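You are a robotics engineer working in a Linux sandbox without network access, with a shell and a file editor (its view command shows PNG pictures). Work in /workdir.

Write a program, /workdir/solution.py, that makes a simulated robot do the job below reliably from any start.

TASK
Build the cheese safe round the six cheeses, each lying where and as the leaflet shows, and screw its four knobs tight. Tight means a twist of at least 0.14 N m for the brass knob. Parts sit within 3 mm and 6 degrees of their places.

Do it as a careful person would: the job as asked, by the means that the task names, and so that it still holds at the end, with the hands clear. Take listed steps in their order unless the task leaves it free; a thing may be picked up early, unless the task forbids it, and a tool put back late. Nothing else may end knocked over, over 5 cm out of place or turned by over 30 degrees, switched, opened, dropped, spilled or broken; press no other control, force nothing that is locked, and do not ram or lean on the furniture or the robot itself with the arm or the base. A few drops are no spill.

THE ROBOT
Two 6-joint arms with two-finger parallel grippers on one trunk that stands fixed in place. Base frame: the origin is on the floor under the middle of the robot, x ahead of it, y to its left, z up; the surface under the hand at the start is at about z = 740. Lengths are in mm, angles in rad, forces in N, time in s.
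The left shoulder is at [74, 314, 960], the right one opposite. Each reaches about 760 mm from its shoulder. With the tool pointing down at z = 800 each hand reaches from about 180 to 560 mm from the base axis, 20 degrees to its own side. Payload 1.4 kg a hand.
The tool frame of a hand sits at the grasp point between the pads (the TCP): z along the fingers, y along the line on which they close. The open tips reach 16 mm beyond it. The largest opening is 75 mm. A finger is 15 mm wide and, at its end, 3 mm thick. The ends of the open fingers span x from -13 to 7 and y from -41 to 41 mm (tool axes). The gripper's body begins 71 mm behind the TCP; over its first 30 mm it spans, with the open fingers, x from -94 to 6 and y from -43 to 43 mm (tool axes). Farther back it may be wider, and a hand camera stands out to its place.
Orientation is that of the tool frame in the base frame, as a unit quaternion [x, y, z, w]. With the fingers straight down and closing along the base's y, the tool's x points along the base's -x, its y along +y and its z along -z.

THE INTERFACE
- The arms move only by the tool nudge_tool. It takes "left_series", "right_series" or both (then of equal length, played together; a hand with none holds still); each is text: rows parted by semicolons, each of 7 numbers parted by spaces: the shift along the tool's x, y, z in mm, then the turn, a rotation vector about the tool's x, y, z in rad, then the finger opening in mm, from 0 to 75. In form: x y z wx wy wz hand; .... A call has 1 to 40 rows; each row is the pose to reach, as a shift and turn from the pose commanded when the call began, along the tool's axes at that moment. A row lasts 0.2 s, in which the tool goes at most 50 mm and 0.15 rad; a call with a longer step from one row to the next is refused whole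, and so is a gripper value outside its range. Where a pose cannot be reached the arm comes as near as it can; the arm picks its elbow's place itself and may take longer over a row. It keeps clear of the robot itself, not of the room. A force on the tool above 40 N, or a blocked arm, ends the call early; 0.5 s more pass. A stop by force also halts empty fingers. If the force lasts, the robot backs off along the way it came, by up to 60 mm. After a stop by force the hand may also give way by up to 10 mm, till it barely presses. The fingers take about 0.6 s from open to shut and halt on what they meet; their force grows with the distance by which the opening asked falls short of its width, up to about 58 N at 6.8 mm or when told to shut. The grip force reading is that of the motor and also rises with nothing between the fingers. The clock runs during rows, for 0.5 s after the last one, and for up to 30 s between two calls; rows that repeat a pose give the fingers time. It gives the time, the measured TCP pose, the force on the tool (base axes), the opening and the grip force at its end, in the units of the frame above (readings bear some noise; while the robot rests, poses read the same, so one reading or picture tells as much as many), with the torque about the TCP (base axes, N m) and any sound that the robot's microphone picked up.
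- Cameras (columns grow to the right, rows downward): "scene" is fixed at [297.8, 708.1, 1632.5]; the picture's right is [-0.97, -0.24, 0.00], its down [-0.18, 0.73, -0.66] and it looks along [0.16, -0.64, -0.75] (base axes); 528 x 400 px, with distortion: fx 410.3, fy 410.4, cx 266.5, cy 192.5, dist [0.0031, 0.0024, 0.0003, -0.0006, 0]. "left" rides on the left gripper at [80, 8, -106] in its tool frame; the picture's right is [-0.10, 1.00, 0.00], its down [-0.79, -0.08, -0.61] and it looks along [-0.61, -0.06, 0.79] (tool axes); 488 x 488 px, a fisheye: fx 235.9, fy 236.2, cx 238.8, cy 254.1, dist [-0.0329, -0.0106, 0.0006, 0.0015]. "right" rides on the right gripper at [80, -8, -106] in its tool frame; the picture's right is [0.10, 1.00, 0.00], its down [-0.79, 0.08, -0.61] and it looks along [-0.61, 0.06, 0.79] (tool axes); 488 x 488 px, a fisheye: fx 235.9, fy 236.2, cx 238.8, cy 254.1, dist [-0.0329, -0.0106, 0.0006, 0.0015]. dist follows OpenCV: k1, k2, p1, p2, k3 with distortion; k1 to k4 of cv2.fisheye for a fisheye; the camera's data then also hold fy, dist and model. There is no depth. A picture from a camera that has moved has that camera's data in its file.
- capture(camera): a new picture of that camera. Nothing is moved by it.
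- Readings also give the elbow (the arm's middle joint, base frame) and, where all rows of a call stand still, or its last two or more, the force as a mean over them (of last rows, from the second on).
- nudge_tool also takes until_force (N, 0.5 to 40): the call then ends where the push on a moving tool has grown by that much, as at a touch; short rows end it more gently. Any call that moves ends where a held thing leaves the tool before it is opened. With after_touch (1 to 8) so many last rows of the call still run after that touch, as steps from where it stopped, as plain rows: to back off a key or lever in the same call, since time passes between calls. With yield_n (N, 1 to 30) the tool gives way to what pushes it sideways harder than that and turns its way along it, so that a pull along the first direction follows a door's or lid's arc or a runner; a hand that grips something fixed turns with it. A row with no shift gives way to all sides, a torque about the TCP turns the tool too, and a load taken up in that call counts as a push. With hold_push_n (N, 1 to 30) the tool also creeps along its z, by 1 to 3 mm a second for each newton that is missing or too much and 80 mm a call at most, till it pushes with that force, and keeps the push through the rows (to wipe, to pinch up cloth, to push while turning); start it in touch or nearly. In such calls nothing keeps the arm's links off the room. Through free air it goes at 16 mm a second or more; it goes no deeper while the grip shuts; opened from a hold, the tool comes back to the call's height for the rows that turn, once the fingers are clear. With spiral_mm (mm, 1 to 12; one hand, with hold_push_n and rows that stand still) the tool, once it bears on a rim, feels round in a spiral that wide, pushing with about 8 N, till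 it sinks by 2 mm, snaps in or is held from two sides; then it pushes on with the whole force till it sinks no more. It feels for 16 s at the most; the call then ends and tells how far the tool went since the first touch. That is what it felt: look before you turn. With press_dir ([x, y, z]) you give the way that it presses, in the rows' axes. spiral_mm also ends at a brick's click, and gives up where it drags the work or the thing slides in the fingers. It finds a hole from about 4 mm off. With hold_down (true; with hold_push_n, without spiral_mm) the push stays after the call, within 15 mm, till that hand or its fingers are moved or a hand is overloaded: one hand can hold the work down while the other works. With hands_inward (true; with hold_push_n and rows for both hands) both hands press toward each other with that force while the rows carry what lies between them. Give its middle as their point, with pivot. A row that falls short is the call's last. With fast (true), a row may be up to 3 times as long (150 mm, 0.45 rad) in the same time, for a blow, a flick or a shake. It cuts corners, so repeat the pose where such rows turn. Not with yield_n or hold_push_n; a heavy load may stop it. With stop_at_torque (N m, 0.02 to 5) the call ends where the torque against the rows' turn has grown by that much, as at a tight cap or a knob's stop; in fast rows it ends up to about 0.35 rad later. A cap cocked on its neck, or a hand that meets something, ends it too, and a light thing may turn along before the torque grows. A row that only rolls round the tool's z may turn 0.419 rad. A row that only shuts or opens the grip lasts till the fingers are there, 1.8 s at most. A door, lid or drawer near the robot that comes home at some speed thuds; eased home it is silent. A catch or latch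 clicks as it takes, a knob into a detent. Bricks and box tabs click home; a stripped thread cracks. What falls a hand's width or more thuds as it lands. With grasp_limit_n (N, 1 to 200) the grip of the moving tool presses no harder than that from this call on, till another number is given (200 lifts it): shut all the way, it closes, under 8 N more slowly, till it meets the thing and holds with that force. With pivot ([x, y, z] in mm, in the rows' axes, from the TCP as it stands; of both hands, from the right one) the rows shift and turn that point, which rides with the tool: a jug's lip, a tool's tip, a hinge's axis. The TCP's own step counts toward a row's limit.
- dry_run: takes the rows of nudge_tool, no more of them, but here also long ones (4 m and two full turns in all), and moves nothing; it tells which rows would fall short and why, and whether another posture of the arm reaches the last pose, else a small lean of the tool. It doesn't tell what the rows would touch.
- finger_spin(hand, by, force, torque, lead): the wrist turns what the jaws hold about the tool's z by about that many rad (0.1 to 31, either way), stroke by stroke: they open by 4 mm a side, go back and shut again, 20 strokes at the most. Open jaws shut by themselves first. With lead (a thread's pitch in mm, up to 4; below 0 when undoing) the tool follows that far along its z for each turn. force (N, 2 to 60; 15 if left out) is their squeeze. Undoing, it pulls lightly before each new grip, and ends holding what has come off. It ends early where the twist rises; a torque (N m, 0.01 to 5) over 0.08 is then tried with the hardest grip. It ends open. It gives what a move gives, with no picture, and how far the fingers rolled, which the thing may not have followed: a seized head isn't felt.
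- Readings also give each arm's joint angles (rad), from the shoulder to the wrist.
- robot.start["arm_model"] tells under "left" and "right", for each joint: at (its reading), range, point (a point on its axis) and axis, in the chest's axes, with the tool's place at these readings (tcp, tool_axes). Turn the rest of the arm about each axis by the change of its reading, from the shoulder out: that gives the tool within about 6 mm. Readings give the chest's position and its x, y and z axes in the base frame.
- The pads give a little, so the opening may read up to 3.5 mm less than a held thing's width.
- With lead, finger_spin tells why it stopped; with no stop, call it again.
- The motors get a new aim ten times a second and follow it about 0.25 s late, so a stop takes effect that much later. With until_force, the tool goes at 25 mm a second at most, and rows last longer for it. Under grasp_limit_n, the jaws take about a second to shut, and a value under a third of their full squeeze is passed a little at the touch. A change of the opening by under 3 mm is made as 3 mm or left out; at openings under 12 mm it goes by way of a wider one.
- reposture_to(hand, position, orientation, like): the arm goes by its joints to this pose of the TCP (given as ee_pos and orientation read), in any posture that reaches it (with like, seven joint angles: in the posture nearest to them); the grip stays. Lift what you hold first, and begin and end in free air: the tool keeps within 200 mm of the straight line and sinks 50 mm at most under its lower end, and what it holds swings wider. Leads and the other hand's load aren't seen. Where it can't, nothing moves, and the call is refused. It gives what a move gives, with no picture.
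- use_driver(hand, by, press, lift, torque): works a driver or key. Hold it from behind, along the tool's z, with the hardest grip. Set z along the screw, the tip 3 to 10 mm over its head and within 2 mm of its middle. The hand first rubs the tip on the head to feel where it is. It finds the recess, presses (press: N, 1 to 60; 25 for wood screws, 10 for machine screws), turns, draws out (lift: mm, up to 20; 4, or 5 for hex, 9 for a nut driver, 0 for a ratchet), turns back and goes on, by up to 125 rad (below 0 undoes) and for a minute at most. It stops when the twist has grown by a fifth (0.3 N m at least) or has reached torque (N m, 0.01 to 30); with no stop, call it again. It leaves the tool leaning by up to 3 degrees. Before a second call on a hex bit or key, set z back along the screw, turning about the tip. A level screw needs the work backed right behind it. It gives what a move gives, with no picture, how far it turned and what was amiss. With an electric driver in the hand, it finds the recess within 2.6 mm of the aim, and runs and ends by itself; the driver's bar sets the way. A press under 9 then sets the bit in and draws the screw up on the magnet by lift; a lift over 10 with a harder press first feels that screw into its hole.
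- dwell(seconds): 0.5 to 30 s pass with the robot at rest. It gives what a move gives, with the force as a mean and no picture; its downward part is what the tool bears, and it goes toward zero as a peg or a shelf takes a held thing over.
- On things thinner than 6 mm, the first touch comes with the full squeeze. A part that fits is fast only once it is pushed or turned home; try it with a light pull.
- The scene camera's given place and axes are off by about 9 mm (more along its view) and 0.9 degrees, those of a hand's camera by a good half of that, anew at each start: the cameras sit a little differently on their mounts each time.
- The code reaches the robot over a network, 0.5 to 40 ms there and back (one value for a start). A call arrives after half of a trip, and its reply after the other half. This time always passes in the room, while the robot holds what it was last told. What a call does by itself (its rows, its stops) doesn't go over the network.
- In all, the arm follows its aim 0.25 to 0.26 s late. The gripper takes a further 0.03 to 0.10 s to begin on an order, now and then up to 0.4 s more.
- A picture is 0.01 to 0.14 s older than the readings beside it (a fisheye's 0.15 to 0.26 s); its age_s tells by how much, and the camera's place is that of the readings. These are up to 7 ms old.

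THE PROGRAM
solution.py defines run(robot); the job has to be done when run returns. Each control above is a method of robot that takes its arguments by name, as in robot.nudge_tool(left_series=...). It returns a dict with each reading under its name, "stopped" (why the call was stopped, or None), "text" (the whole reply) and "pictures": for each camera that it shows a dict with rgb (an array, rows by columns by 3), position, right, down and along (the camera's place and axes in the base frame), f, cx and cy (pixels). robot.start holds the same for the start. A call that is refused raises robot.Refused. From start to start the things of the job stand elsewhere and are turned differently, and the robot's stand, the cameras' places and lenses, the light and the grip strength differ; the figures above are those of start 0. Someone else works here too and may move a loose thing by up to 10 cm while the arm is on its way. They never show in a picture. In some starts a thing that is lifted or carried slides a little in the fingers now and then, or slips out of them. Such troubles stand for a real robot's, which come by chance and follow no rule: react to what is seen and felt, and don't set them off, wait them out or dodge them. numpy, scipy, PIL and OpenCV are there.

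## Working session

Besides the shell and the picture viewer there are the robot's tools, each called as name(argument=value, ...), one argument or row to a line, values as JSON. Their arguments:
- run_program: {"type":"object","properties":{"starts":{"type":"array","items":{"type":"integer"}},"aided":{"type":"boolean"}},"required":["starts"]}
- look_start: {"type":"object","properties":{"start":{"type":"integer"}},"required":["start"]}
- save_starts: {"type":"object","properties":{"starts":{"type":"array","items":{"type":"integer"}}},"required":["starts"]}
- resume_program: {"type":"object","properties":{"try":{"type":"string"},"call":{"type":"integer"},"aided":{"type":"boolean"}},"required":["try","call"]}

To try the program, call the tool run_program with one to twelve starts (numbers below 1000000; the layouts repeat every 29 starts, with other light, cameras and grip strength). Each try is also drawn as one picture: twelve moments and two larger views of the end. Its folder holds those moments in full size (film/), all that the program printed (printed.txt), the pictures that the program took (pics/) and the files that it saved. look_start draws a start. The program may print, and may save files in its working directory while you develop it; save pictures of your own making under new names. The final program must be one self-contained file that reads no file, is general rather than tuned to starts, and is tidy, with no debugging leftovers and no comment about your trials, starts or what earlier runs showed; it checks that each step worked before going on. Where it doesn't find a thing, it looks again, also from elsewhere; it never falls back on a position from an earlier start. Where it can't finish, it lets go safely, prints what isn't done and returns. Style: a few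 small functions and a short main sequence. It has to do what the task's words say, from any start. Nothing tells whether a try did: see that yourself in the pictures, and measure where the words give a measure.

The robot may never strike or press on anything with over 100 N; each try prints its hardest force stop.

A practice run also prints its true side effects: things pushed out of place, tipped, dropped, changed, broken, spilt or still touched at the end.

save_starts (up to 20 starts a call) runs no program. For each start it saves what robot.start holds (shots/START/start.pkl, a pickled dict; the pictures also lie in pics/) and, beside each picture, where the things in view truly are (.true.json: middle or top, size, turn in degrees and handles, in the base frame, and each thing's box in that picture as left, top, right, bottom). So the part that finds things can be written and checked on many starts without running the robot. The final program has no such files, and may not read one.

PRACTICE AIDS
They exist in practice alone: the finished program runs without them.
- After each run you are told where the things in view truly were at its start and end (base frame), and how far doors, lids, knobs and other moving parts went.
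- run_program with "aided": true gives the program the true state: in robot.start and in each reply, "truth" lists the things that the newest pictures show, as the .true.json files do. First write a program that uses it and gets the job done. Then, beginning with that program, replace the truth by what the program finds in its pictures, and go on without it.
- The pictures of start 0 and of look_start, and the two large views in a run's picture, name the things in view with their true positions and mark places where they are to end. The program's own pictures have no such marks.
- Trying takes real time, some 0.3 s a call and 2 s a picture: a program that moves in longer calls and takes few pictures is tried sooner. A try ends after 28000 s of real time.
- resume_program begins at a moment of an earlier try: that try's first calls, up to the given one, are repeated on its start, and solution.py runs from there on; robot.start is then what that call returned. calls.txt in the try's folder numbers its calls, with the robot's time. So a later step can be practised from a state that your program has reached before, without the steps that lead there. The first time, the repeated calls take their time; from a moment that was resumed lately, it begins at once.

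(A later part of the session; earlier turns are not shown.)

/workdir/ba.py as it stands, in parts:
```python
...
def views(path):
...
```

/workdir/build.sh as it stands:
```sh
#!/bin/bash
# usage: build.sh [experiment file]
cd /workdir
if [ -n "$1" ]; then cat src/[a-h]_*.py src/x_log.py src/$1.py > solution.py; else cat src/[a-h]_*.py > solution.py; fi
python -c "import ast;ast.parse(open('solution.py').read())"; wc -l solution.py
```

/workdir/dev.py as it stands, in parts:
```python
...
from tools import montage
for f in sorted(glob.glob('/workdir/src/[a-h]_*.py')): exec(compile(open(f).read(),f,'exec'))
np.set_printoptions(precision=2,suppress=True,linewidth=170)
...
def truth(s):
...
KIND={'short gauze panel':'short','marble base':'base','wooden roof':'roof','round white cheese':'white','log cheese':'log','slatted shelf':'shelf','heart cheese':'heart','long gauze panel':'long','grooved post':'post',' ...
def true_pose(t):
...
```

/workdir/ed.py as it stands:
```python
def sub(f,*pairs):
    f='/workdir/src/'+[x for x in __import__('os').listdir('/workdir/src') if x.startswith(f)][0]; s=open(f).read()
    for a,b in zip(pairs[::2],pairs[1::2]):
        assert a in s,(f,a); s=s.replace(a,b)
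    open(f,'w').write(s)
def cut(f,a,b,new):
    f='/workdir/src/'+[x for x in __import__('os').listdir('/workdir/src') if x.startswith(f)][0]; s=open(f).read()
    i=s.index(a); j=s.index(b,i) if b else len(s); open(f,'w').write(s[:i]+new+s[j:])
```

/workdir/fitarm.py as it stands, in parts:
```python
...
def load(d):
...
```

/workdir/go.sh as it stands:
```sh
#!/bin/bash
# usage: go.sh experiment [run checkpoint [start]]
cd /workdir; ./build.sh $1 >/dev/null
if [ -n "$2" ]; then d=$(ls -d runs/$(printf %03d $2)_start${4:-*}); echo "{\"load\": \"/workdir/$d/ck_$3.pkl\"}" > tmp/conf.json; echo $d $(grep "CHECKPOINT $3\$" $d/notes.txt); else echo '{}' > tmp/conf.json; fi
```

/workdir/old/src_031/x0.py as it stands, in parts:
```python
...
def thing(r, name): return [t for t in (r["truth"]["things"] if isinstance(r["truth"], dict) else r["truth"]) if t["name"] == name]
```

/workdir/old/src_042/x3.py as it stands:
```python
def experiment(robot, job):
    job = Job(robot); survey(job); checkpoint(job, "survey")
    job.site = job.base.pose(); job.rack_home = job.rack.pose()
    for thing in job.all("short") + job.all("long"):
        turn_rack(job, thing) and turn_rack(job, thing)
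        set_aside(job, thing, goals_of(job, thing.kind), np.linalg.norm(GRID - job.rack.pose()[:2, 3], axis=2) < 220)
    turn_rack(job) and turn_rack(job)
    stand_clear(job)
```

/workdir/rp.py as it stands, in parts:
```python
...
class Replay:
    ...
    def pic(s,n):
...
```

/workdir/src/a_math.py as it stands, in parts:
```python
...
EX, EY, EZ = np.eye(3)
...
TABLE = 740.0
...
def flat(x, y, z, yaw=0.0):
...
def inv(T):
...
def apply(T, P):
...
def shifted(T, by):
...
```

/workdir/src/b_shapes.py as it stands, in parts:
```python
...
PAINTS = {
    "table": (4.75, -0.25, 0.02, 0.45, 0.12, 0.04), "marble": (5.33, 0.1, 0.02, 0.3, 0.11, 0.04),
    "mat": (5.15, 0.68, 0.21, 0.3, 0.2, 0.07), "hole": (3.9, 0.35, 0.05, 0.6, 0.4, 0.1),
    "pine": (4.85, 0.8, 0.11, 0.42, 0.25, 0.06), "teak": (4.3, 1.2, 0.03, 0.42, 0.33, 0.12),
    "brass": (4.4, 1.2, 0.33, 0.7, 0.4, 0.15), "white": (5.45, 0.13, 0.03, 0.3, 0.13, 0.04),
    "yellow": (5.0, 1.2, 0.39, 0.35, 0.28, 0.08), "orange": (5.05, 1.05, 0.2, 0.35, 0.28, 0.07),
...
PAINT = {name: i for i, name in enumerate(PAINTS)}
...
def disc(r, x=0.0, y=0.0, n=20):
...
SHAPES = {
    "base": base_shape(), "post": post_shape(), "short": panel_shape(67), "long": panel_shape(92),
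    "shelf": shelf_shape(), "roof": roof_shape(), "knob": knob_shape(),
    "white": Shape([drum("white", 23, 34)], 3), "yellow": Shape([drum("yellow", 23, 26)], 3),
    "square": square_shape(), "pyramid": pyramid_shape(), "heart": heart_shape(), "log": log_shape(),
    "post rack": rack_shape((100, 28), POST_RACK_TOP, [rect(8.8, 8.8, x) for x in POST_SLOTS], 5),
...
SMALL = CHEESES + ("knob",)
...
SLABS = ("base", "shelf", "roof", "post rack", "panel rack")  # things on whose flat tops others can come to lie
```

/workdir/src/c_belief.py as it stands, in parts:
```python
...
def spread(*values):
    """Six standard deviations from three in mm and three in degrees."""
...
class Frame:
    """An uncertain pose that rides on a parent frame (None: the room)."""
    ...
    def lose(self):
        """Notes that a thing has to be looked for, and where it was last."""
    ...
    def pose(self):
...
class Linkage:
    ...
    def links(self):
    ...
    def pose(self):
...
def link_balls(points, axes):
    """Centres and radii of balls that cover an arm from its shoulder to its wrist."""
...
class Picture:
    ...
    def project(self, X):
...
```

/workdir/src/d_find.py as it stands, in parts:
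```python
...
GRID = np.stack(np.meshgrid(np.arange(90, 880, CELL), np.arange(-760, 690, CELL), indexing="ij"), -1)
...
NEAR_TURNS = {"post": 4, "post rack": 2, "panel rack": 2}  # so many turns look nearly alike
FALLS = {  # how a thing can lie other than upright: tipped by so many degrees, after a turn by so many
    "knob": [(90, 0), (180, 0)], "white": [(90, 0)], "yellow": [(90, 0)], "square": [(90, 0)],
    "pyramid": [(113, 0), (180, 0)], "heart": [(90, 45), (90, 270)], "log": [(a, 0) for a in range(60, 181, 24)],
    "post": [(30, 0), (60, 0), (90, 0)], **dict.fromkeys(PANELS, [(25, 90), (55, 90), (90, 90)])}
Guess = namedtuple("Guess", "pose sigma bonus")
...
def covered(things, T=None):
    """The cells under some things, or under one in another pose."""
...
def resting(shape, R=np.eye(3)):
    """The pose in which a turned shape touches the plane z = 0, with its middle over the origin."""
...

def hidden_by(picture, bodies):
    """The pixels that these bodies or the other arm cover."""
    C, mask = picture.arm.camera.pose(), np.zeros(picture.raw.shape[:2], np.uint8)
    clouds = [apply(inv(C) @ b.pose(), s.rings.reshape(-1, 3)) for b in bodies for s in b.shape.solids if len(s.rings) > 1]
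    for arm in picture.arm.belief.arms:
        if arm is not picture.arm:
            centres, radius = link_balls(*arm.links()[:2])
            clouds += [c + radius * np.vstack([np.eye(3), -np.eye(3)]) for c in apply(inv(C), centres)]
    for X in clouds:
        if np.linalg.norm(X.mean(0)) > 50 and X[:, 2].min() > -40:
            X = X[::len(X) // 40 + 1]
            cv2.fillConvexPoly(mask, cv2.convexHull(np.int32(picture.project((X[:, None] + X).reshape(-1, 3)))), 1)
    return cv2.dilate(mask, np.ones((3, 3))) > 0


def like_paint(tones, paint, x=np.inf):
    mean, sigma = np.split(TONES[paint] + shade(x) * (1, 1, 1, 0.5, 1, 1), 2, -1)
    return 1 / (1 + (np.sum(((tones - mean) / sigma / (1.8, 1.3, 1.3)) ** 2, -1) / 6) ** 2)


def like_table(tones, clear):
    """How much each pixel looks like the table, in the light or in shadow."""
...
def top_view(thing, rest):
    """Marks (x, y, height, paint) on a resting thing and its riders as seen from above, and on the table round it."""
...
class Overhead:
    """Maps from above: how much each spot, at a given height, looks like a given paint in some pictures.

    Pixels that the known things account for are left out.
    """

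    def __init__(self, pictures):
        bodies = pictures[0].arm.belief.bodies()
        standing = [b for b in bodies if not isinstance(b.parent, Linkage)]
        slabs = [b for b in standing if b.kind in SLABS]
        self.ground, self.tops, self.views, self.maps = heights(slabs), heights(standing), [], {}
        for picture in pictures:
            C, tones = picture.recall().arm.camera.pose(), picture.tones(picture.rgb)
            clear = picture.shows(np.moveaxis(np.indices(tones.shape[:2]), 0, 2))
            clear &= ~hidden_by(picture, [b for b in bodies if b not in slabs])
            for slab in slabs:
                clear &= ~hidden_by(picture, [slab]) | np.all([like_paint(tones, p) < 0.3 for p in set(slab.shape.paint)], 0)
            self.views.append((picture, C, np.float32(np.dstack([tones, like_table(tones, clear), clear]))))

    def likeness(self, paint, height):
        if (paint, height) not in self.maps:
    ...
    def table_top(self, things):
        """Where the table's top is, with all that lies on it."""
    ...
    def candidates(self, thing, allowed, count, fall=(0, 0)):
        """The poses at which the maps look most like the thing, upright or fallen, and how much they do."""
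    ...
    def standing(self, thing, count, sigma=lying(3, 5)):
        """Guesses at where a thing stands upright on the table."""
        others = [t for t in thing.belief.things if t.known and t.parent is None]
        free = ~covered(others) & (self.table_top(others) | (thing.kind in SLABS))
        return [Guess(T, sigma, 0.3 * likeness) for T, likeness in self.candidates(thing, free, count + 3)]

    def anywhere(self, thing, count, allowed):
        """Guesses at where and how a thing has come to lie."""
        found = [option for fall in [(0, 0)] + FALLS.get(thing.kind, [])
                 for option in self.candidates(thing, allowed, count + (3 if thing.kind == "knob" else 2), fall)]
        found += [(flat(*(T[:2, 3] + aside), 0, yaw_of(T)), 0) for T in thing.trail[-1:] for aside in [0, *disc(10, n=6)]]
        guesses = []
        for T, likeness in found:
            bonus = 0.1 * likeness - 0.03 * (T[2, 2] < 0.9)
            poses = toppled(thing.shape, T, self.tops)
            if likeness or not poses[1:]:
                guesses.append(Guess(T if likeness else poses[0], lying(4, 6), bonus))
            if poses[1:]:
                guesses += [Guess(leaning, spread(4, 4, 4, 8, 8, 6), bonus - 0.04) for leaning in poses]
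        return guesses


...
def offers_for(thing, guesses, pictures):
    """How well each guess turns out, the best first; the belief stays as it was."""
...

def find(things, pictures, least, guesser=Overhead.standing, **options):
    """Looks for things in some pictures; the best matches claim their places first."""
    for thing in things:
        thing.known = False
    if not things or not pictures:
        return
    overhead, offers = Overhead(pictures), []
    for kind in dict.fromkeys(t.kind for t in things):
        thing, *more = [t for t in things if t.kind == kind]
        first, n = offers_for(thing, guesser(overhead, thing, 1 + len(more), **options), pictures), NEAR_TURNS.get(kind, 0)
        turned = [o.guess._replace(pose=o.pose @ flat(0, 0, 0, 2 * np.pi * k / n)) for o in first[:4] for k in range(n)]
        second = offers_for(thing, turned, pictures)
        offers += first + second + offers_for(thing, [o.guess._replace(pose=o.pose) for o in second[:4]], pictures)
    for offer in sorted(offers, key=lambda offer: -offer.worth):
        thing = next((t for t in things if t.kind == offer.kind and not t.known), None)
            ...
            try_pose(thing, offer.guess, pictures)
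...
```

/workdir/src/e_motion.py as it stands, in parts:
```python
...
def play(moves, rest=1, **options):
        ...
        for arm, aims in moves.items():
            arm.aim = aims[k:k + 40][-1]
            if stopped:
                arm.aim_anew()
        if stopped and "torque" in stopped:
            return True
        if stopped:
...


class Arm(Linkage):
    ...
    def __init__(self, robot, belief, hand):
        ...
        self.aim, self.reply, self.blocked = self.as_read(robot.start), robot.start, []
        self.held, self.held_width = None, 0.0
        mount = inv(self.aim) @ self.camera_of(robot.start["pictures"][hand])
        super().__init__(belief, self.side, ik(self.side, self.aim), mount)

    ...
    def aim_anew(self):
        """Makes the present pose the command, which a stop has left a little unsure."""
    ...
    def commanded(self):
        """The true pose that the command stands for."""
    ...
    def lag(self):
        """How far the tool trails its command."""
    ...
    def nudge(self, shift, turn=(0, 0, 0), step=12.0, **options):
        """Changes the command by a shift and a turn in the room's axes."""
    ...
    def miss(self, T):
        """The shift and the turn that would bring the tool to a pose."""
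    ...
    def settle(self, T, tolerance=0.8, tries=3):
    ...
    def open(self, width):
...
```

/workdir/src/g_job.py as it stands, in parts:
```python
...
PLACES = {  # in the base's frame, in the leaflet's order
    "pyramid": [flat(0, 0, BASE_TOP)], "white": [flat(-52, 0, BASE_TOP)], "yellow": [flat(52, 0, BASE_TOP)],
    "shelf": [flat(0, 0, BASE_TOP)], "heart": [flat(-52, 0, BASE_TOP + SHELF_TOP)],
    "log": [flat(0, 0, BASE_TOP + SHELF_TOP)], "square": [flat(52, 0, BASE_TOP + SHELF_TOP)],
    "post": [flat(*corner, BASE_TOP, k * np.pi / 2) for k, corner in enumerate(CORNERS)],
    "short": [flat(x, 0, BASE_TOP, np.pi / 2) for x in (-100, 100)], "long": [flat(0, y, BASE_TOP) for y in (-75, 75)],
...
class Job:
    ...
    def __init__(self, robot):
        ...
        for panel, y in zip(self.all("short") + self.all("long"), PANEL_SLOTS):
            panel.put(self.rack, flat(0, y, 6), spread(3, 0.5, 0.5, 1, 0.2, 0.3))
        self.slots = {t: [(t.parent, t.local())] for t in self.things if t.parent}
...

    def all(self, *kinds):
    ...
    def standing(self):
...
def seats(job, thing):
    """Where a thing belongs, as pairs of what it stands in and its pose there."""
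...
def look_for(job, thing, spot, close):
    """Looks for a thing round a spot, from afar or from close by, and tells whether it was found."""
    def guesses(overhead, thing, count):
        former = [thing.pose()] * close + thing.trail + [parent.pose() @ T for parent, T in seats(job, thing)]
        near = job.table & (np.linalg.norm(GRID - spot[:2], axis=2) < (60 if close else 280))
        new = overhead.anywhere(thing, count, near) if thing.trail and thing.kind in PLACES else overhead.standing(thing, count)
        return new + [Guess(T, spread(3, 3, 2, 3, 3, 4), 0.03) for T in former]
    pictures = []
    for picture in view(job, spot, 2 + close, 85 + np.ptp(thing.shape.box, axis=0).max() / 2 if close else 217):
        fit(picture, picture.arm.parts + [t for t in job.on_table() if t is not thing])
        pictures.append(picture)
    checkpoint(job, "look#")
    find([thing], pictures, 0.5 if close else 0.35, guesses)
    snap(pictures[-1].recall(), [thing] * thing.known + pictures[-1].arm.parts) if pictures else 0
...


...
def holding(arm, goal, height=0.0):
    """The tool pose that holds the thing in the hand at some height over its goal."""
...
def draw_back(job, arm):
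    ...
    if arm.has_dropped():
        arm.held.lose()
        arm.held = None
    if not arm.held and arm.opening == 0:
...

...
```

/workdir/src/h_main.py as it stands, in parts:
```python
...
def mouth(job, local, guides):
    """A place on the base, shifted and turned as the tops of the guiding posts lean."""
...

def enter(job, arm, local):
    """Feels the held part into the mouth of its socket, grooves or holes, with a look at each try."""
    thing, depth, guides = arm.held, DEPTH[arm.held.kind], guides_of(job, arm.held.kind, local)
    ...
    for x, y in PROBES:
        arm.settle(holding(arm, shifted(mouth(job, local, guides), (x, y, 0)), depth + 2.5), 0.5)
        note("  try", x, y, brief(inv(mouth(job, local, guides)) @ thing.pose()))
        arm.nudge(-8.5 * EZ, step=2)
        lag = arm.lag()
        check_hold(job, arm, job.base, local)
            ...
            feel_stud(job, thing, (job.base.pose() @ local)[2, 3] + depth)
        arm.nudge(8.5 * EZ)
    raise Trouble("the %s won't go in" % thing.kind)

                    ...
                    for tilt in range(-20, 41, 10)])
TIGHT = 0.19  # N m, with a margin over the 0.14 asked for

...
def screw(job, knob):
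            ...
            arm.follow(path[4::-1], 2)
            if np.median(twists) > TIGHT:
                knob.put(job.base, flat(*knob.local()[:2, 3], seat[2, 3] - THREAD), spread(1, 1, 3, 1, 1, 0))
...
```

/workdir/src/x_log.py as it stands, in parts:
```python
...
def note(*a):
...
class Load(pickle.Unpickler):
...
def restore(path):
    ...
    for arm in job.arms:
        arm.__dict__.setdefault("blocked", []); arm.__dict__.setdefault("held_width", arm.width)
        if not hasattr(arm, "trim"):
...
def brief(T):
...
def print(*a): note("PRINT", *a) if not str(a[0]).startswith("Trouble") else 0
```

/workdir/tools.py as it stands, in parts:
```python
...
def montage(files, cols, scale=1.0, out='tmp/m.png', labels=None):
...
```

```bash
cd /workdir && export OMP_NUM_THREADS=1 && python - <<'E'
import sys; sys.path.insert(0,'/workdir')
from ed import *
sub('d','''            for slab in slabs:
                clear &= ~hidden_by(picture, [slab]) | np.all([like_paint(tones, p) < 0.3 for p in set(slab.shape.paint)], 0)
            self.views.append((picture, C, np.float32(np.dstack([tones, like_table(tones, clear), clear]))))
''','''            bare = like_table(tones, clear)
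            for slab in slabs:
                like_slab = np.max([like_paint(tones, paint) for paint in set(slab.shape.paint)], 0)
                bare = np.where(hidden_by(picture, [slab]), np.maximum(bare, np.minimum(1.5 * like_slab, 0.9)), bare)
            self.views.append((picture, C, np.float32(np.dstack([tones, bare, clear]))))
''')
E
grep -n "" runs/044_start8/notes.txt | sed -n 10,32p | cut -c1-220; grep -n "def lose" -A14 src/c_belief.py; python - <<'E'
import sys; sys.path.insert(0,'/workdir')
from dev import *
print({k:[list(PAINTS)[p] for p in set(SHAPES[k].paint)] for k in SLABS})
E
```

```text
10:[  27    50] PULL 5 (np.int64(116), np.int64(5)) 4.84
11:[  27    50] PICK white 5.54 right tilt 30.03 w 46.0 [232.3 -63.5] 0.03 -> [ 384. -613.  740.    0.    0.  180.] 0.26 30.0
12:[  29    87]   see right 0.69: white 0.71/71 finger+ 0.71/65 finger- 0.76/65  
13:[  29    87]   moved [ 1.   0.9  0.3 -0.1  0.   0.6]
14:[  32    91]   at grasp [ 0.2  0.3 -0.2 -0.2  0.   0.3] lag [ 0.5  -0.6   0.34]
15:[  33    92]   grip 45.1 4.6 [ 0.3  -0.39  0.44]
16:[  36    95]   see right 0.61: white 0.64/68 finger+ 0.64/50 finger- 0.79/51  
17:[  36    95]   in hand [-0.55  0.17 -0.24 -0.43  0.36  0.6 ] lag [-0.28  1.06  1.01] 45.1 5.3
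18:[  37   102] !! stopped in row 25 (right hand): the held thing left the tool; the commanded pose is now the measured one []
19:[  38   103]   aim anew right [ 0.   0.1 -0.2 -0.1 -0.   0. ] chest axes: [[1.0, 0.0, 0.0], [0.0, 1.0, 0.0], [0.0, 0.0, 1.0]]
20:[  38   103] TROUBLE stopped in row 25 (right hand): the held thing left the tool; the commanded pose is now the measured one
21:[  43   110] CHECKPOINT look43
22:[  43   110]   offers [('white', np.float64(0.31), array([ 613., -384.,  740.]), 0, -1), ('white', np.float64(0.33), array([ 593., -261.,  763.]), 90, 111), ('white', np.float64(0.29), array([ 619., -253.,  740.]), 0,
23:[  43   110] SEARCH white [ 415. -436.  750.] 
24:[  48   132] CHECKPOINT look48
25:[  48   132]   offers [('white', np.float64(0.42), array([ 414., -436.,  818.]), 7, -132), ('white', np.float64(0.27), array([160.,  35., 763.]), 90, 6), ('white', np.float64(0.26), array([177.,  47., 740.]), 0, -1), 
26:[  48   132] SEARCH white [233. -63. 740.]  [ 413.9 -436.5  818.2   -9.     3.  -132.2] 7.48
27:[  55   154] CHECKPOINT look55
28:[  55   154]   offers [('white', np.float64(0.21), array([ 488., -128.,  763.]), 7, 91), ('white', np.float64(0.17), array([231., -65., 739.]), 7, 0), ('white', np.float64(0.1), array([ 415., -438.,  820.]), 10, -131)
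29:[  55   154] SEARCH white [ 416. -436.  835.] close
30:[  59   166] CHECKPOINT look59
31:[  59   166]   offers [('white', np.float64(0.32), array([ 584., -600.,  740.]), 0, 5), ('white', np.float64(0.28), array([ 631., -242.,  740.]), 0, -8), ('white', np.float64(0.27), array([ 620., -254.,  740.]), 0, 2)
32:[  59   166] SEARCH white [ 480. -350.  740.] 
60:    def lose(self):
61-        """Notes that a thing has to be looked for, and where it was last."""
62-        self.trail, self.losses = self.trail[-1:] + [self.pose()], self.losses + 1
63-        self.put(None, self.pose(), np.zeros(6)).known = False
64-
65-    def local(self):
66-        return self.pivot @ twist(self.belief.mean[self.index]) @ self.rest
67-
68-    def pose(self):
69-        return self.local() if self.parent is None else self.parent.pose() @ self.local()
70-
71-    def middle(self):
72-        return apply(self.pose(), self.shape.middle)
73-
74-    def top(self):
{'base': ['marble', 'mat', 'hole'], 'shelf': ['pine'], 'roof': ['hole', 'pine', 'teak'], 'post rack': ['hole', 'pine'], 'panel rack': ['hole', 'pine']}
```

```bash
cd /workdir && export OMP_NUM_THREADS=1 && grep -n "hidden_by" src/*.py *.py | cut -c1-120; python - <<'E'
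import sys; sys.path.insert(0,'/workdir')
from ed import *
cut('d','def hidden_by','def like_paint','''def painted(picture, bodies):
    """The paint of each pixel that these bodies or the other arm cover, the last on top; elsewhere 0."""
    C, paints = picture.arm.camera.pose(), np.zeros(picture.raw.shape[:2], np.uint8)
    clouds = [(apply(inv(C) @ b.pose(), s.rings.reshape(-1, 3)), s.paint) for b in bodies for s in b.shape.solids]
    for arm in picture.arm.belief.arms:
        if arm is not picture.arm:
            centres, radius = link_balls(*arm.links()[:2])
            clouds += [(c + radius * np.vstack([np.eye(3), -np.eye(3)]), PAINT["vague"]) for c in apply(inv(C), centres)]
    for X, paint in clouds:
        if np.linalg.norm(X.mean(0)) > 50 and X[:, 2].min() > -40:
            X = X[::len(X) // 40 + 1]
            cv2.fillConvexPoly(paints, cv2.convexHull(np.int32(picture.project((X[:, None] + X).reshape(-1, 3)))), paint)
    return cv2.dilate(paints, np.ones((3, 3)))


''')
sub('d','''            clear &= ~hidden_by(picture, [b for b in bodies if b not in slabs])
            bare = like_table(tones, clear)
            for slab in slabs:
                like_slab = np.max([like_paint(tones, paint) for paint in set(slab.shape.paint)], 0)
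                bare = np.where(hidden_by(picture, [slab]), np.maximum(bare, np.minimum(1.5 * like_slab, 0.9)), bare)
''','''            clear &= painted(picture, [b for b in bodies if b not in slabs]) == 0
            paints = painted(picture, sorted(slabs, key=Frame.top))
            bare = np.maximum(like_table(tones, clear), np.minimum(1.5 * like_paint(tones, paints), 0.85) * (paints > 0))
''','''    Pixels that the known things account for are left out.
''','''    Known things are left out, but for slabs that something may lie on: where these are bare, they count as table.
''','''        found = [option for fall in [(0, 0)] + FALLS.get(thing.kind, [])
                 for option in self.candidates(thing, allowed, count + (3 if thing.kind == "knob" else 2), fall)]
''','''        falls = [(0, 0)] + FALLS.get(thing.kind, [])
        found = [option for fall in falls for option in self.candidates(thing, allowed, count, fall)]
''')
cut('g','    def guesses(overhead, thing, count):','    pictures = []','''    def guesses(overhead, thing, count):
        former = [thing.pose()] * close + thing.trail + [parent.pose() @ T for parent, T in seats(job, thing)]
        far = np.where(job.table, np.linalg.norm(GRID - spot[:2], axis=2), np.inf)
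        if thing.trail and thing.kind in PLACES:
            new = overhead.anywhere(thing, 4 if thing.kind == "knob" else 3, far < (60 if close else 280))
            if thing.kind in SMALL and not close and np.allclose(spot[:2], thing.trail[-1][:2, 3]):
                new += overhead.anywhere(thing, 90, (overhead.ground > TABLE) * np.exp(-(far / 85) ** 2))  # like on like
        else:
            new = overhead.standing(thing, count)
        return new + [Guess(T, spread(3, 3, 2, 3, 3, 4), 0.03) for T in former]
''')
E
cat > tmp/t2.py <<'E'
import sys; sys.path.insert(0,'/workdir')
import os; os.environ['V']='1'
from rp import *
import dev
R=Replay(44,8,'look43'); job=R.job; t=job.all('white')[0]
pics=[R.pic(n) for n in (41,43)]
dev.view=lambda *a: iter(pics); dev.checkpoint=lambda *a:0; dev.snap=lambda *a:0
t0=time.time(); look_for(job,t,np.append(t.trail[-1][:2,3],750),False); print(time.time()-t0, R.truth(43,'white'))
E
python tmp/t2.py 2>&1 | cut -c1-600; cat src/x3.py
```

```text
src/d_find.py:60:def hidden_by(picture, bodies):
src/d_find.py:127:            clear &= ~hidden_by(picture, [b for b in bodies if b not in slabs])
src/d_find.py:131:                bare = np.where(hidden_by(picture, [slab]), np.maximum(bare, np.minimum(1.5 * like_sla
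solution.py:766:def hidden_by(picture, bodies):
solution.py:833:            clear &= ~hidden_by(picture, [b for b in bodies if b not in slabs])
solution.py:835:                clear &= ~hidden_by(picture, [slab]) | np.all([like_paint(tones, p) < 0.3 for p in set(s
  offers [('white', np.float64(0.76), array([ 396., -375.,  750.]), 0, 0), ('white', np.float64(0.76), array([ 396., -375.,  750.]), 0, 0), ('white', np.float64(0.59), array([ 411., -374.,  773.]), 90, 175), ('white', np.float64(0.56), array([ 379., -374.,  773.]), 90, -177), ('white', np.float64(0.57), array([ 377., -377.,  773.]), 90, 32)]
SEARCH white [ 415. -436.  750.]  [ 395.5 -374.8  750.1   -0.    -0.    -0.2] 0.04
10.821514129638672 [{'name': 'round white cheese', 'centre': [399.0, -374.0, 767.0], 'size': [46.0, 46.0, 34.0], 'yaw': 19.0, 'tilt': 0, 'foot_top_z': [750.0, 784.0]}]
def experiment(robot, job):
    job = Job(robot); survey(job); checkpoint(job, "survey")
    job.site = flat(430, -50, TABLE, yaw_of(job.base.pose())); job.rack_home = job.rack.pose()
    rng = np.random.default_rng(int(abs(job.base.pose()[1, 3]) * 100))
    def drop(job, kind):
        things = [t for t in job.all(kind) if can_take(job, t)]
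        if not things and kind in PANELS:
            turn_rack(job, job.all(kind)[0]); recover(job); things = [t for t in job.all(kind) if can_take(job, t)]
        if not things: return note("EXP skip", kind)
        thing = things[0]; T = thing.pose()
        high = {"post": (20, 70), "short": (30, 140), "long": (30, 140), "knob": (30, 170), "roof": (40, 170), "shelf": (30, 80)}.get(kind, (30, 100))
        goals = []
        for n in range(200):
            G = shifted(T, (job.site - T)[:3, 3] * (1, 1, 0) * rng.uniform(0, 1) + rng.uniform(*high) * EZ) @ flat(0, 0, 0, rng.normal(0, 0.3 + n / 100))
            if kind in SMALL: G = shifted(G @ flat(0, 0, 0, rng.integers(4) * np.pi / 2) @ pose(R=rot((EY if rng.random() < .5 else EX) * (60 - n / 8) * DEG)), 20 * EZ)
            goals.append(G)
        goals = np.array(goals); ok = job.terrain(thing).clearance(placed(thing.shape.cloud, goals), 10) > 4
        move = plan_move(job, thing, goals[ok], 2.0 * np.arange(ok.sum()), 10)
        if move.arm is None: return note("EXP skip", kind)
        arm = pick(job, move, thing); job.go(arm, holding(arm, move.goal))
        arm.open(arm.width + 12); arm.grip(20); note("EXP DROP", kind, brief(move.goal)); draw_back(job, arm)
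    for kind in ["post", rng.choice(PANELS), rng.choice(CHEESES), "knob", rng.choice(["shelf", "roof", *CHEESES[:4]])]:
        try:
            persist(job, drop, str(kind)); persist(job, lambda job: 0); note("EXP OK", kind)
        except Hopeless as trouble:
            note("EXP NOT DONE", kind, trouble); checkpoint(job, "failed#")
            for arm in job.arms:
                if arm.held: return
                draw_back(job, arm)
            for t in job.missing() + job.fallen(): job.things.remove(t)
    stand_clear(job)
SPOTS = SPOTS[4:6]
```

```bash
cd /workdir && export OMP_NUM_THREADS=1 && python - <<'E'
import sys; sys.path.insert(0,'/workdir')
from ed import *
sub('e','''            arm.aim = aims[k:k + 40][-1]
            if stopped:
                arm.aim_anew()
''','''            arm.aim, arm.overrun = aims[k:k + 40][-1], np.zeros(3)
            if stopped:
                arm.aim_anew()
                row = np.linalg.norm((aims - arm.aim)[:, :3, 3], axis=1).argmin()
                arm.overrun = (arm.aim - aims[max(row - 2, 0)])[:3, 3]  # how far it went after what made it stop
''','''        self.held, self.held_width = None, 0.0
''','''        self.held, self.held_width, self.overrun = None, 0.0, np.zeros(3)
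''')
sub('c','''    def lose(self):
''','''    def lose(self, shift=0.0):
''','self.trail[-1:] + [self.pose()]','self.trail[-1:] + [shifted(self.pose(), shift)]')
sub('g','''        arm.held.lose()
''','''        arm.held.lose(-arm.overrun)
''')
sub('h','np.median(twists) > TIGHT','np.mean(sorted(twists)[1:]) > TIGHT','TIGHT = 0.19','TIGHT = 0.2')
sub('x_log','arm.__dict__.setdefault("blocked", []);','arm.__dict__.setdefault("blocked", []); arm.__dict__.setdefault("overrun", np.zeros(3));')
E
grep -n "def shifted" -A5 src/a_math.py; grep -n "def rack_shape\|def panel_rack\|def post_rack\|def panel_shape" -A9 src/b_shapes.py; cat > tmp/t3.py <<'E'
import sys; sys.path.insert(0,'/workdir')
import os; os.environ['V']='1'
from dev import *
import gzip
for st in map(int,sys.argv[1].split(',')):
    job,pics=Load(gzip.open('tmp/sv_%d.pkl'%st)).load(); T=truth(st)
    for k,ns in (('post rack',('post',)),('panel rack',('short','long'))):
        r=job.all(k)[0]
        if r.known: continue
        t0=time.time(); find([r],pics,0.5)
        E=[min(np.linalg.norm((u.pose()-true_pose(t))[:2,3]) for u in job.all(KIND[t['name']])) for t in T if KIND[t['name']] in ns]
        print(st,k,np.round(E),'%d s'%(time.time()-t0))
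E
python tmp/t3.py 21 2>&1 | sed 's/np.float64//g; s/array//g' | cut -c1-330
```

```text
61:def shifted(T, by):
62-    T = T.copy()
63-    T[..., :3, 3] += by
64-    return T
65-
66-
118:def panel_shape(half, bar=13, stile=14):
119-    return Shape([prism("pine", rect(stile / 2, 4, s * (half - stile / 2)), 0, PANEL_HEIGHT) for s in (-1, 1)]
120-                 + [prism("pine", rect(half - stile, 4), z, z + bar) for z in (0, PANEL_HEIGHT - bar)]
121-                 + [prism("vague", rect(half - stile, 0.3), bar, PANEL_HEIGHT - bar)], 5)
122-
123-
124-def shelf_shape(under=SHELF_TOP - 11.6):
125-    return Shape([prism("pine", rect(85, 6.75, 0, y), under, SHELF_TOP) for y in np.linspace(-53.25, 53.25, 4)]
126-                 + [prism("pine", rect(4.75, 60, x), under, SHELF_TOP) for x in (-80.25, 80.25)]
127-                 + [prism("pine", rect(5, 5, *corner), 0, under) for corner in rect(80, 55)], 5)
--
165:def rack_shape(half, top, holes, step):
166-    return Shape([prism("pine", rect(*half), 0, top)] + [Solid("hole", (top + 0.1, hole)) for hole in holes], step)
167-
168-
169-def finger_shape(side):
170-    def level(z, near, thick):
171-        far, pad = -6.9 - 0.84 * (16 - z), 0.15 + 0.03 * (16 - z)
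172-        outline = np.array([(far, pad), (near, pad), (near, thick), (far, thick)]) * (1, side)
173-        return z, outline[::side]
174-    tip, knuckle, root = level(16, 6, 2.8), level(-11.4, 6.25, 7.55), level(-40, 6.45, 19.2)
  offers [('post rack', (0.73), ([439., 184., 740.]), 0, 99), ('post rack', (0.73), ([438., 184., 740.]), 0, 99), ('post rack', (0.73), ([439., 184., 740.]), 0, 99), ('post rack', (0.68), ([439., 184., 740.]), 0, -82), ('post rack', (0.68), ([439., 184., 740.]), 0, -82)]
21 post rack [4. 4. 4. 3.] 9 s
  offers [('panel rack', (0.25), ([198.,  93., 740.]), 0, 89), ('panel rack', (0.24), ([200.,  94., 740.]), 0, 90), ('panel rack', (0.23), ([200.,  93., 740.]), 1, -87), ('panel rack', (0.22), ([201.,  93., 740.]), 1, -88), ('panel rack', (0.22), ([201.,  94., 740.]), 0, 92)]
21 panel rack [373. 398. 498. 529.] 8 s
```

```bash
cd /workdir && export OMP_NUM_THREADS=1 && cat > tmp/t4.py <<'E'
import sys; sys.path.insert(0,'/workdir')
from dev import *
import gzip
st=int(sys.argv[1])
job,pics=Load(gzip.open('tmp/sv_%d.pkl'%st)).load(); T=truth(st)
find(job.all('post rack'),pics,.5)
print([(t['name'][:5],t['centre'],t['yaw']) for t in T if 'panel' in t['name']])
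o=Overhead(pics); r=job.rack
for g in o.standing(r,5): print(brief(g.pose),g.bonus/.3)
ims=[cv2.cvtColor(np.uint8(255*o.likeness(PAINT[p],h))[::-1,::-1],cv2.COLOR_GRAY2BGR) for p,h in (('pine',24),('pine',112),('table',40),('table',0))]
montage(ims,2)
i,a=top_view(r,resting(r.shape)); print(Counter((z,p) for x,y,z,p in i))
E
python tmp/t4.py 21 2>&1 | cut -c1-250
```

```text
[('short', [616.0, 138.0, 800.0], -121.0), ('short', [648.0, 118.0, 800.0], -121.0), ('long ', [681.0, 99.0, 800.0], -121.0), ('long ', [714.0, 79.0, 800.0], -121.0)]
[213.  68. 740.   0.   0.  76.] 0.24426338
[204.  89. 740.   0.   0.  92.] 0.24215293
[210.  50. 740.   0.   0.  76.] 0.2306231
[207.  29. 740.   0.   0.  84.] 0.22930777
[ 213. -184.  740.    0.    0.   84.] 0.22527611
[204. 110. 740.   0.   0.  92.] 0.22329754
[654. 119. 740.   0.   0.  60.] 0.22151415
[ 210. -202.  740.    0.    0.   84.] 0.21759515
Counter({(np.float64(16.0), 4): 39, (np.float64(112.0), 4): 21})
```

View /workdir/tmp/m.png

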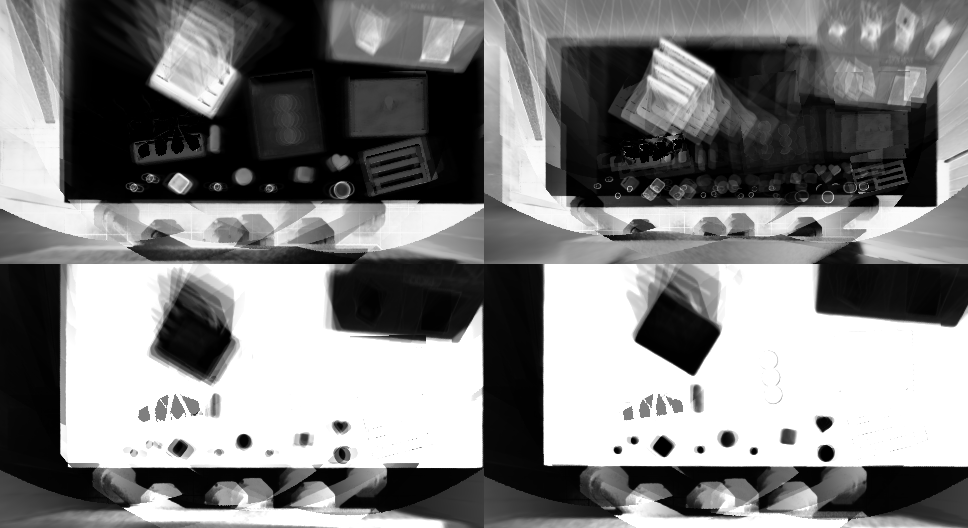

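```bash
cd /workdir && export OMP_NUM_THREADS=1 && python - <<'E'
import sys; sys.path.insert(0,'/workdir')
from ed import *
sub('d','''        free = ~covered(others) & (self.table_top(others) | (thing.kind in SLABS))
''','''        table = self.table_top(others)
        free = ~covered(others) & (np.cumsum(table.any(1))[:, None] > 10 if thing.kind in SLABS else table)
''')
cut('d','def find(things','    for offer in sorted(offers, key','''def improved(thing, offers, pictures):
    """Tries the best offers again, turned and shifted, for things that look nearly the same then."""
    def variants(offers, asides):
        return [o.guess._replace(pose=o.pose @ flat(*aside, 0, 2 * np.pi * k / n))
                for o in offers for aside in asides for k in range(n)]
    n = NEAR_TURNS.get(thing.kind, 0)
    for step in range(5 * bool(n and offers)):
        before = offers[0]
        guesses = variants(offers[:1], disc(14, n=6)) if step > 1 else variants(offers[:4 - 2 * step], [(0, 0)])
        offers = sorted(offers + offers_for(thing, guesses, pictures), key=lambda offer: -offer.worth)
        if step and offers[0].match > 0.7 or step > 1 and offers[0].worth < before.worth + 0.02:
            break
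    return offers


def find(things, pictures, least, guesser=Overhead.standing, **options):
    """Looks for things in some pictures; the best matches claim their places first."""
    for thing in things:
        thing.known = False
    if not things or not pictures:
        return
    overhead, offers = Overhead(pictures), []
    for kind in dict.fromkeys(t.kind for t in things):
        thing, *more = [t for t in things if t.kind == kind]
        guesses = guesser(overhead, thing, 1 + len(more), **options)
        offers += improved(thing, offers_for(thing, guesses, pictures), pictures)
''')
E
timeout 570 python tmp/t3.py 21,1,9,23,2,3,4,6,7,8,10,11,14,12,15,0 2>&1 | sed 's/np.float64//g; s/array//g' | awk '/offers/{o=substr($0,24,150); next} {print $0, o}' | cut -c1-170
```

```text
21 post rack [4. 4. 4. 3.] 9 s  (0.73), ([439., 184., 740.]), 0, 99), ('post rack', (0.73), ([439., 184., 740.]), 0, 99), ('post rack', (0.73), ([438., 184., 740.]), 0, 9
21 panel rack [ 7.  8. 14.  8.] 15 s , (0.71), ([665., 117., 740.]), 0, -121), ('panel rack', (0.56), ([671., 126., 740.]), 0, 59), ('panel rack', (0.56), ([679., 138., 7
1 post rack [5. 4. 4. 3.] 16 s  (0.69), ([421., 212., 740.]), 0, 106), ('post rack', (0.69), ([421., 212., 740.]), 0, 106), ('post rack', (0.69), ([421., 213., 740.]), 0,
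1 panel rack [6. 7. 7. 7.] 16 s , (0.69), ([643., 201., 740.]), 0, -93), ('panel rack', (0.67), ([648., 203., 740.]), 0, -92), ('panel rack', (0.67), ([648., 197., 740.])
9 post rack [3. 4. 3. 3.] 10 s  (0.71), ([476.,  76., 740.]), 0, 93), ('post rack', (0.71), ([475.,  76., 740.]), 0, 93), ('post rack', (0.71), ([475.,  76., 740.]), 0, 9
9 panel rack [4. 4. 4. 4.] 14 s , (0.79), ([651., 100., 740.]), 0, -93), ('panel rack', (0.78), ([651., 104., 740.]), 0, -93), ('panel rack', (0.63), ([650., 104., 741.])
23 post rack [4. 4. 3. 4.] 8 s  (0.73), ([472., 127., 740.]), 0, 92), ('post rack', (0.73), ([473., 126., 740.]), 0, 92), ('post rack', (0.73), ([473., 126., 740.]), 0, 9
23 panel rack [5. 4. 5. 5.] 9 s , (0.77), ([651., 176., 740.]), 0, -86), ('panel rack', (0.76), ([652., 175., 740.]), 0, -86), ('panel rack', (0.76), ([652., 175., 740.])
2 post rack [3. 3. 2. 2.] 8 s  (0.77), ([343., 253., 740.]), 0, 80), ('post rack', (0.77), ([343., 253., 740.]), 0, 80), ('post rack', (0.77), ([344., 253., 740.]), 0, 80
2 panel rack [2. 2. 3. 2.] 9 s , (0.79), ([509., 144., 740.]), 0, -73), ('panel rack', (0.79), ([510., 144., 740.]), 0, -73), ('panel rack', (0.79), ([510., 144., 740.]),
3 post rack [4. 4. 3. 3.] 9 s  (0.7), ([491., 217., 740.]), 0, 94), ('post rack', (0.7), ([489., 217., 740.]), 0, 94), ('post rack', (0.7), ([490., 217., 740.]), 0, 94), 
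3 panel rack [5. 5. 5. 5.] 9 s , (0.8), ([654., 155., 740.]), 0, -106), ('panel rack', (0.8), ([654., 155., 740.]), 0, -105), ('panel rack', (0.8), ([654., 155., 740.]), 
4 post rack [1. 2. 2. 1.] 8 s  (0.74), ([317., 206., 740.]), 0, 94), ('post rack', (0.74), ([317., 206., 740.]), 0, 94), ('post rack', (0.74), ([317., 206., 740.]), 0, 94
4 panel rack [1. 1. 1. 1.] 9 s , (0.79), ([484., 210., 740.]), 0, -88), ('panel rack', (0.79), ([484., 210., 740.]), 0, -88), ('panel rack', (0.79), ([483., 210., 740.]),
6 post rack [2. 2. 2. 2.] 9 s  (0.76), ([442., 240., 740.]), 0, 90), ('post rack', (0.76), ([442., 240., 740.]), 0, 90), ('post rack', (0.76), ([442., 240., 740.]), 0, 90
6 panel rack [3. 3. 3. 3.] 9 s , (0.78), ([640., 194., 740.]), 0, -102), ('panel rack', (0.78), ([640., 194., 740.]), 0, -102), ('panel rack', (0.78), ([639., 195., 740.]
7 post rack [3. 2. 2. 2.] 12 s  (0.68), ([418., 218., 740.]), 0, 96), ('post rack', (0.68), ([418., 218., 740.]), 0, 96), ('post rack', (0.67), ([418., 218., 740.]), 0, 9
7 panel rack [4. 4. 5. 5.] 8 s , (0.75), ([698., 179., 740.]), 0, -73), ('panel rack', (0.61), ([693., 178., 740.]), 0, -72), ('panel rack', (0.59), ([697., 179., 740.]),
8 post rack [2. 2. 2. 1.] 7 s  (0.72), ([330., 229., 740.]), 0, 99), ('post rack', (0.72), ([329., 229., 740.]), 0, 99), ('post rack', (0.72), ([330., 229., 740.]), 0, 99
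8 panel rack [1. 1. 0. 1.] 8 s , (0.8), ([503., 189., 740.]), 0, -103), ('panel rack', (0.8), ([503., 189., 740.]), 0, -103), ('panel rack', (0.79), ([503., 189., 740.]),
10 post rack [3. 3. 3. 3.] 8 s  (0.72), ([422., 313., 740.]), 0, 78), ('post rack', (0.72), ([422., 313., 740.]), 0, 78), ('post rack', (0.72), ([422., 313., 740.]), 0, 7
10 panel rack [4. 4. 4. 4.] 8 s , (0.79), ([569., 241., 740.]), 0, -91), ('panel rack', (0.79), ([570., 241., 740.]), 0, -91), ('panel rack', (0.79), ([569., 241., 740.])
11 post rack [1. 1. 1. 1.] 11 s  (0.66), ([361., 313., 740.]), 0, 102), ('post rack', (0.66), ([361., 313., 740.]), 0, 102), ('post rack', (0.66), ([361., 313., 740.]), 0
11 panel rack [2. 1. 1. 1.] 8 s , (0.8), ([516., 315., 740.]), 0, -88), ('panel rack', (0.8), ([516., 314., 740.]), 0, -88), ('panel rack', (0.8), ([516., 314., 740.]), 0
14 post rack [2. 3. 2. 2.] 11 s  (0.7), ([290., 213., 740.]), 0, 86), ('post rack', (0.7), ([290., 213., 740.]), 0, 86), ('post rack', (0.69), ([290., 213., 740.]), 0, 86
14 panel rack [1. 1. 1. 1.] 8 s , (0.78), ([466., 241., 740.]), 0, -96), ('panel rack', (0.78), ([466., 241., 740.]), 0, -96), ('panel rack', (0.78), ([466., 241., 740.])
12 post rack [2. 2. 2. 1.] 7 s  (0.75), ([388., 251., 740.]), 0, 65), ('post rack', (0.75), ([388., 251., 740.]), 0, 65), ('post rack', (0.75), ([388., 251., 740.]), 0, 6
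12 panel rack [3. 3. 3. 3.] 8 s , (0.8), ([590., 205., 740.]), 0, -88), ('panel rack', (0.8), ([590., 205., 740.]), 0, -88), ('panel rack', (0.8), ([591., 205., 740.]), 0
15 post rack [3. 3. 3. 2.] 8 s  (0.71), ([403., 226., 740.]), 0, 97), ('post rack', (0.71), ([403., 227., 740.]), 0, 97), ('post rack', (0.71), ([403., 226., 740.]), 0, 9
15 panel rack [4. 2. 2. 2.] 9 s , (0.76), ([595., 138., 740.]), 0, -69), ('panel rack', (0.76), ([595., 138., 740.]), 0, -69), ('panel rack', (0.76), ([594., 138., 740.])
0 post rack [3. 3. 3. 3.] 12 s  (0.68), ([494., 241., 740.]), 0, 89), ('post rack', (0.68), ([488., 243., 740.]), 0, 89), ('post rack', (0.68), ([488., 243., 740.]), 0, 8
0 panel rack [2. 2. 2. 2.] 8 s , (0.8), ([631., 238., 740.]), 0, -90), ('panel rack', (0.8), ([631., 238., 740.]), 0, -90), ('panel rack', (0.79), ([630., 239., 740.]), 0
```

```bash
cd /workdir && export OMP_NUM_THREADS=1 && python - <<'E'
import sys; sys.path.insert(0,'/workdir')
from ed import *
sub('g','flat(0, y, 6), spread(3, 0.5, 0.5, 1, 0.2, 0.3))','flat(0, y, 6), spread(1, 0.5, 0.5, 1, 0.2, 0.3))')
sub('h','''def enter(job, arm, local):
''','''def peck(arm, rim):
    """Lowers the tool in small steps, steering it till the held part is at the rim; ends once that bears or is in."""
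    for _ in range(7):
        shift = arm.miss(rim)[0]
        arm.nudge(0.6 * shift * (1, 1, 0) * (shift[2] < -0.3) - 2 * EZ)
        sunk = arm.miss(rim)[0][2]
        note("     step", -arm.miss(rim)[0], arm.lag())
        if sunk > 4.6 or arm.lag()[2] < -4.5 and sunk < shift[2] + 0.8:
            return


def enter(job, arm, local):
''','''        arm.settle(holding(arm, shifted(mouth(job, local, guides), (x, y, 0)), depth + 2.5), 0.5)
''','''        rim = holding(arm, shifted(mouth(job, local, guides), (x, y, 0)), depth)
        arm.settle(shifted(rim, 3 * EZ), 0.5)
''','''        arm.nudge(-8.5 * EZ, step=2)
''','''        peck(arm, rim)
''','''        arm.nudge(8.5 * EZ)
''','''        arm.nudge((rim - arm.commanded())[2, 3] * EZ + 6 * EZ)
''')
E
grep -n "try 0 0" -A3 runs/044_start9/notes.txt | sed -n 1,14p | cut -c1-150; grep -c "  try" runs/044_start*/notes.txt
```

```text
260:[ 359   632]   try 0 0 [-0.4  0.2 17.6  0.1 -0.  -0.3]
261-[ 361   634]   see right 0.51: post 0.52/123 finger+ 0.83/44 finger- 0.70/56  
262-[ 361   634]   see right 0.76: base 0.83/42 shelf 0.79/159 white 0.68/22 heart 0.72/70 log 0.78/33 square 0.78/23 pyramid 0.51/5  
263-[ 361   634]    -> [ 0.9 -1.2 13.6 -0.2 -0.1  0.2] [ 1.3  -0.26 -2.17]
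264:[ 365   640]   try 0 0 [ 0.1 -0.3 18.  -0.   0.   0. ]
265-[ 367   642]   see right 0.51: post 0.53/122 finger+ 0.84/44 finger- 0.73/56  
266-[ 367   642]   see right 0.74: base 0.80/41 shelf 0.79/156 pyramid 0.49/6 white 0.57/23 heart 0.72/72 log 0.78/32 square 0.70/21  
267-[ 367   642]    -> [ 0.4 -0.5  9.7 -0.2 -0.1  0.2] [0.88 0.28 0.53]
--
286:[ 391   686]   try 0 0 [ 0.7  0.2 18.6 -0.1 -0.2  0.1]
287-[ 393   688]   see right 0.53: post 0.54/109 finger+ 0.84/45 finger- 0.85/50  
288-[ 393   688]   see right 0.66: base 0.77/205 shelf 0.72/164 pyramid 0.33/37 white 0.23/16 yellow 0.46/23 heart 0.73/54 log 0.52/75 square 0.69/83 
289-[ 393   688]    -> [ 0.9  0.8 10.6  0.   0.3  0.4] [ 0.25 -0.64  0.1 ]
--
runs/044_start1/notes.txt:22
runs/044_start10/notes.txt:15
runs/044_start11/notes.txt:15
runs/044_start14/notes.txt:0
runs/044_start2/notes.txt:21
runs/044_start21/notes.txt:6
runs/044_start3/notes.txt:7
runs/044_start4/notes.txt:30
runs/044_start6/notes.txt:16
runs/044_start7/notes.txt:16
runs/044_start8/notes.txt:0
runs/044_start9/notes.txt:17
```

```bash
cd /workdir && ./go.sh x2; df -h /workdir | tail -1; du -sh runs | tail -1; cat rep.sh show.sh
```

```text
/dev/vda        252G  4.8G   77G   6% /
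3.1G	runs
#!/bin/bash
# usage: rep.sh run  -> short report of each start
for d in /workdir/runs/$(printf %03d $1)_start${2:-*}; do echo "== $(basename $d): picks $(grep -c PICK $d/notes.txt) pecks $(grep -c '  try' $d/notes.txt) $(grep 'real time' $d/notes.txt | cut -c1-60)"; grep -E "TROUBLE|trouble|!!|DONE|MISSING \[.+\]|Traceback|Error|SEARCH|PRINT" $d/notes.txt | cut -c1-${W:-150} | head -${N:-14}; done
#!/bin/bash
# show.sh run start from to
awk -v a=$3 -v b=$4 '{n=substr($0,2,4)+0} n>=a && n<=b' /workdir/runs/$(printf %03d $1)_start$2/notes.txt | grep -vE "offers|aim anew|hauled" | sed 's/finger. [0-9./]* //g' | cut -c1-${W:-150}
```

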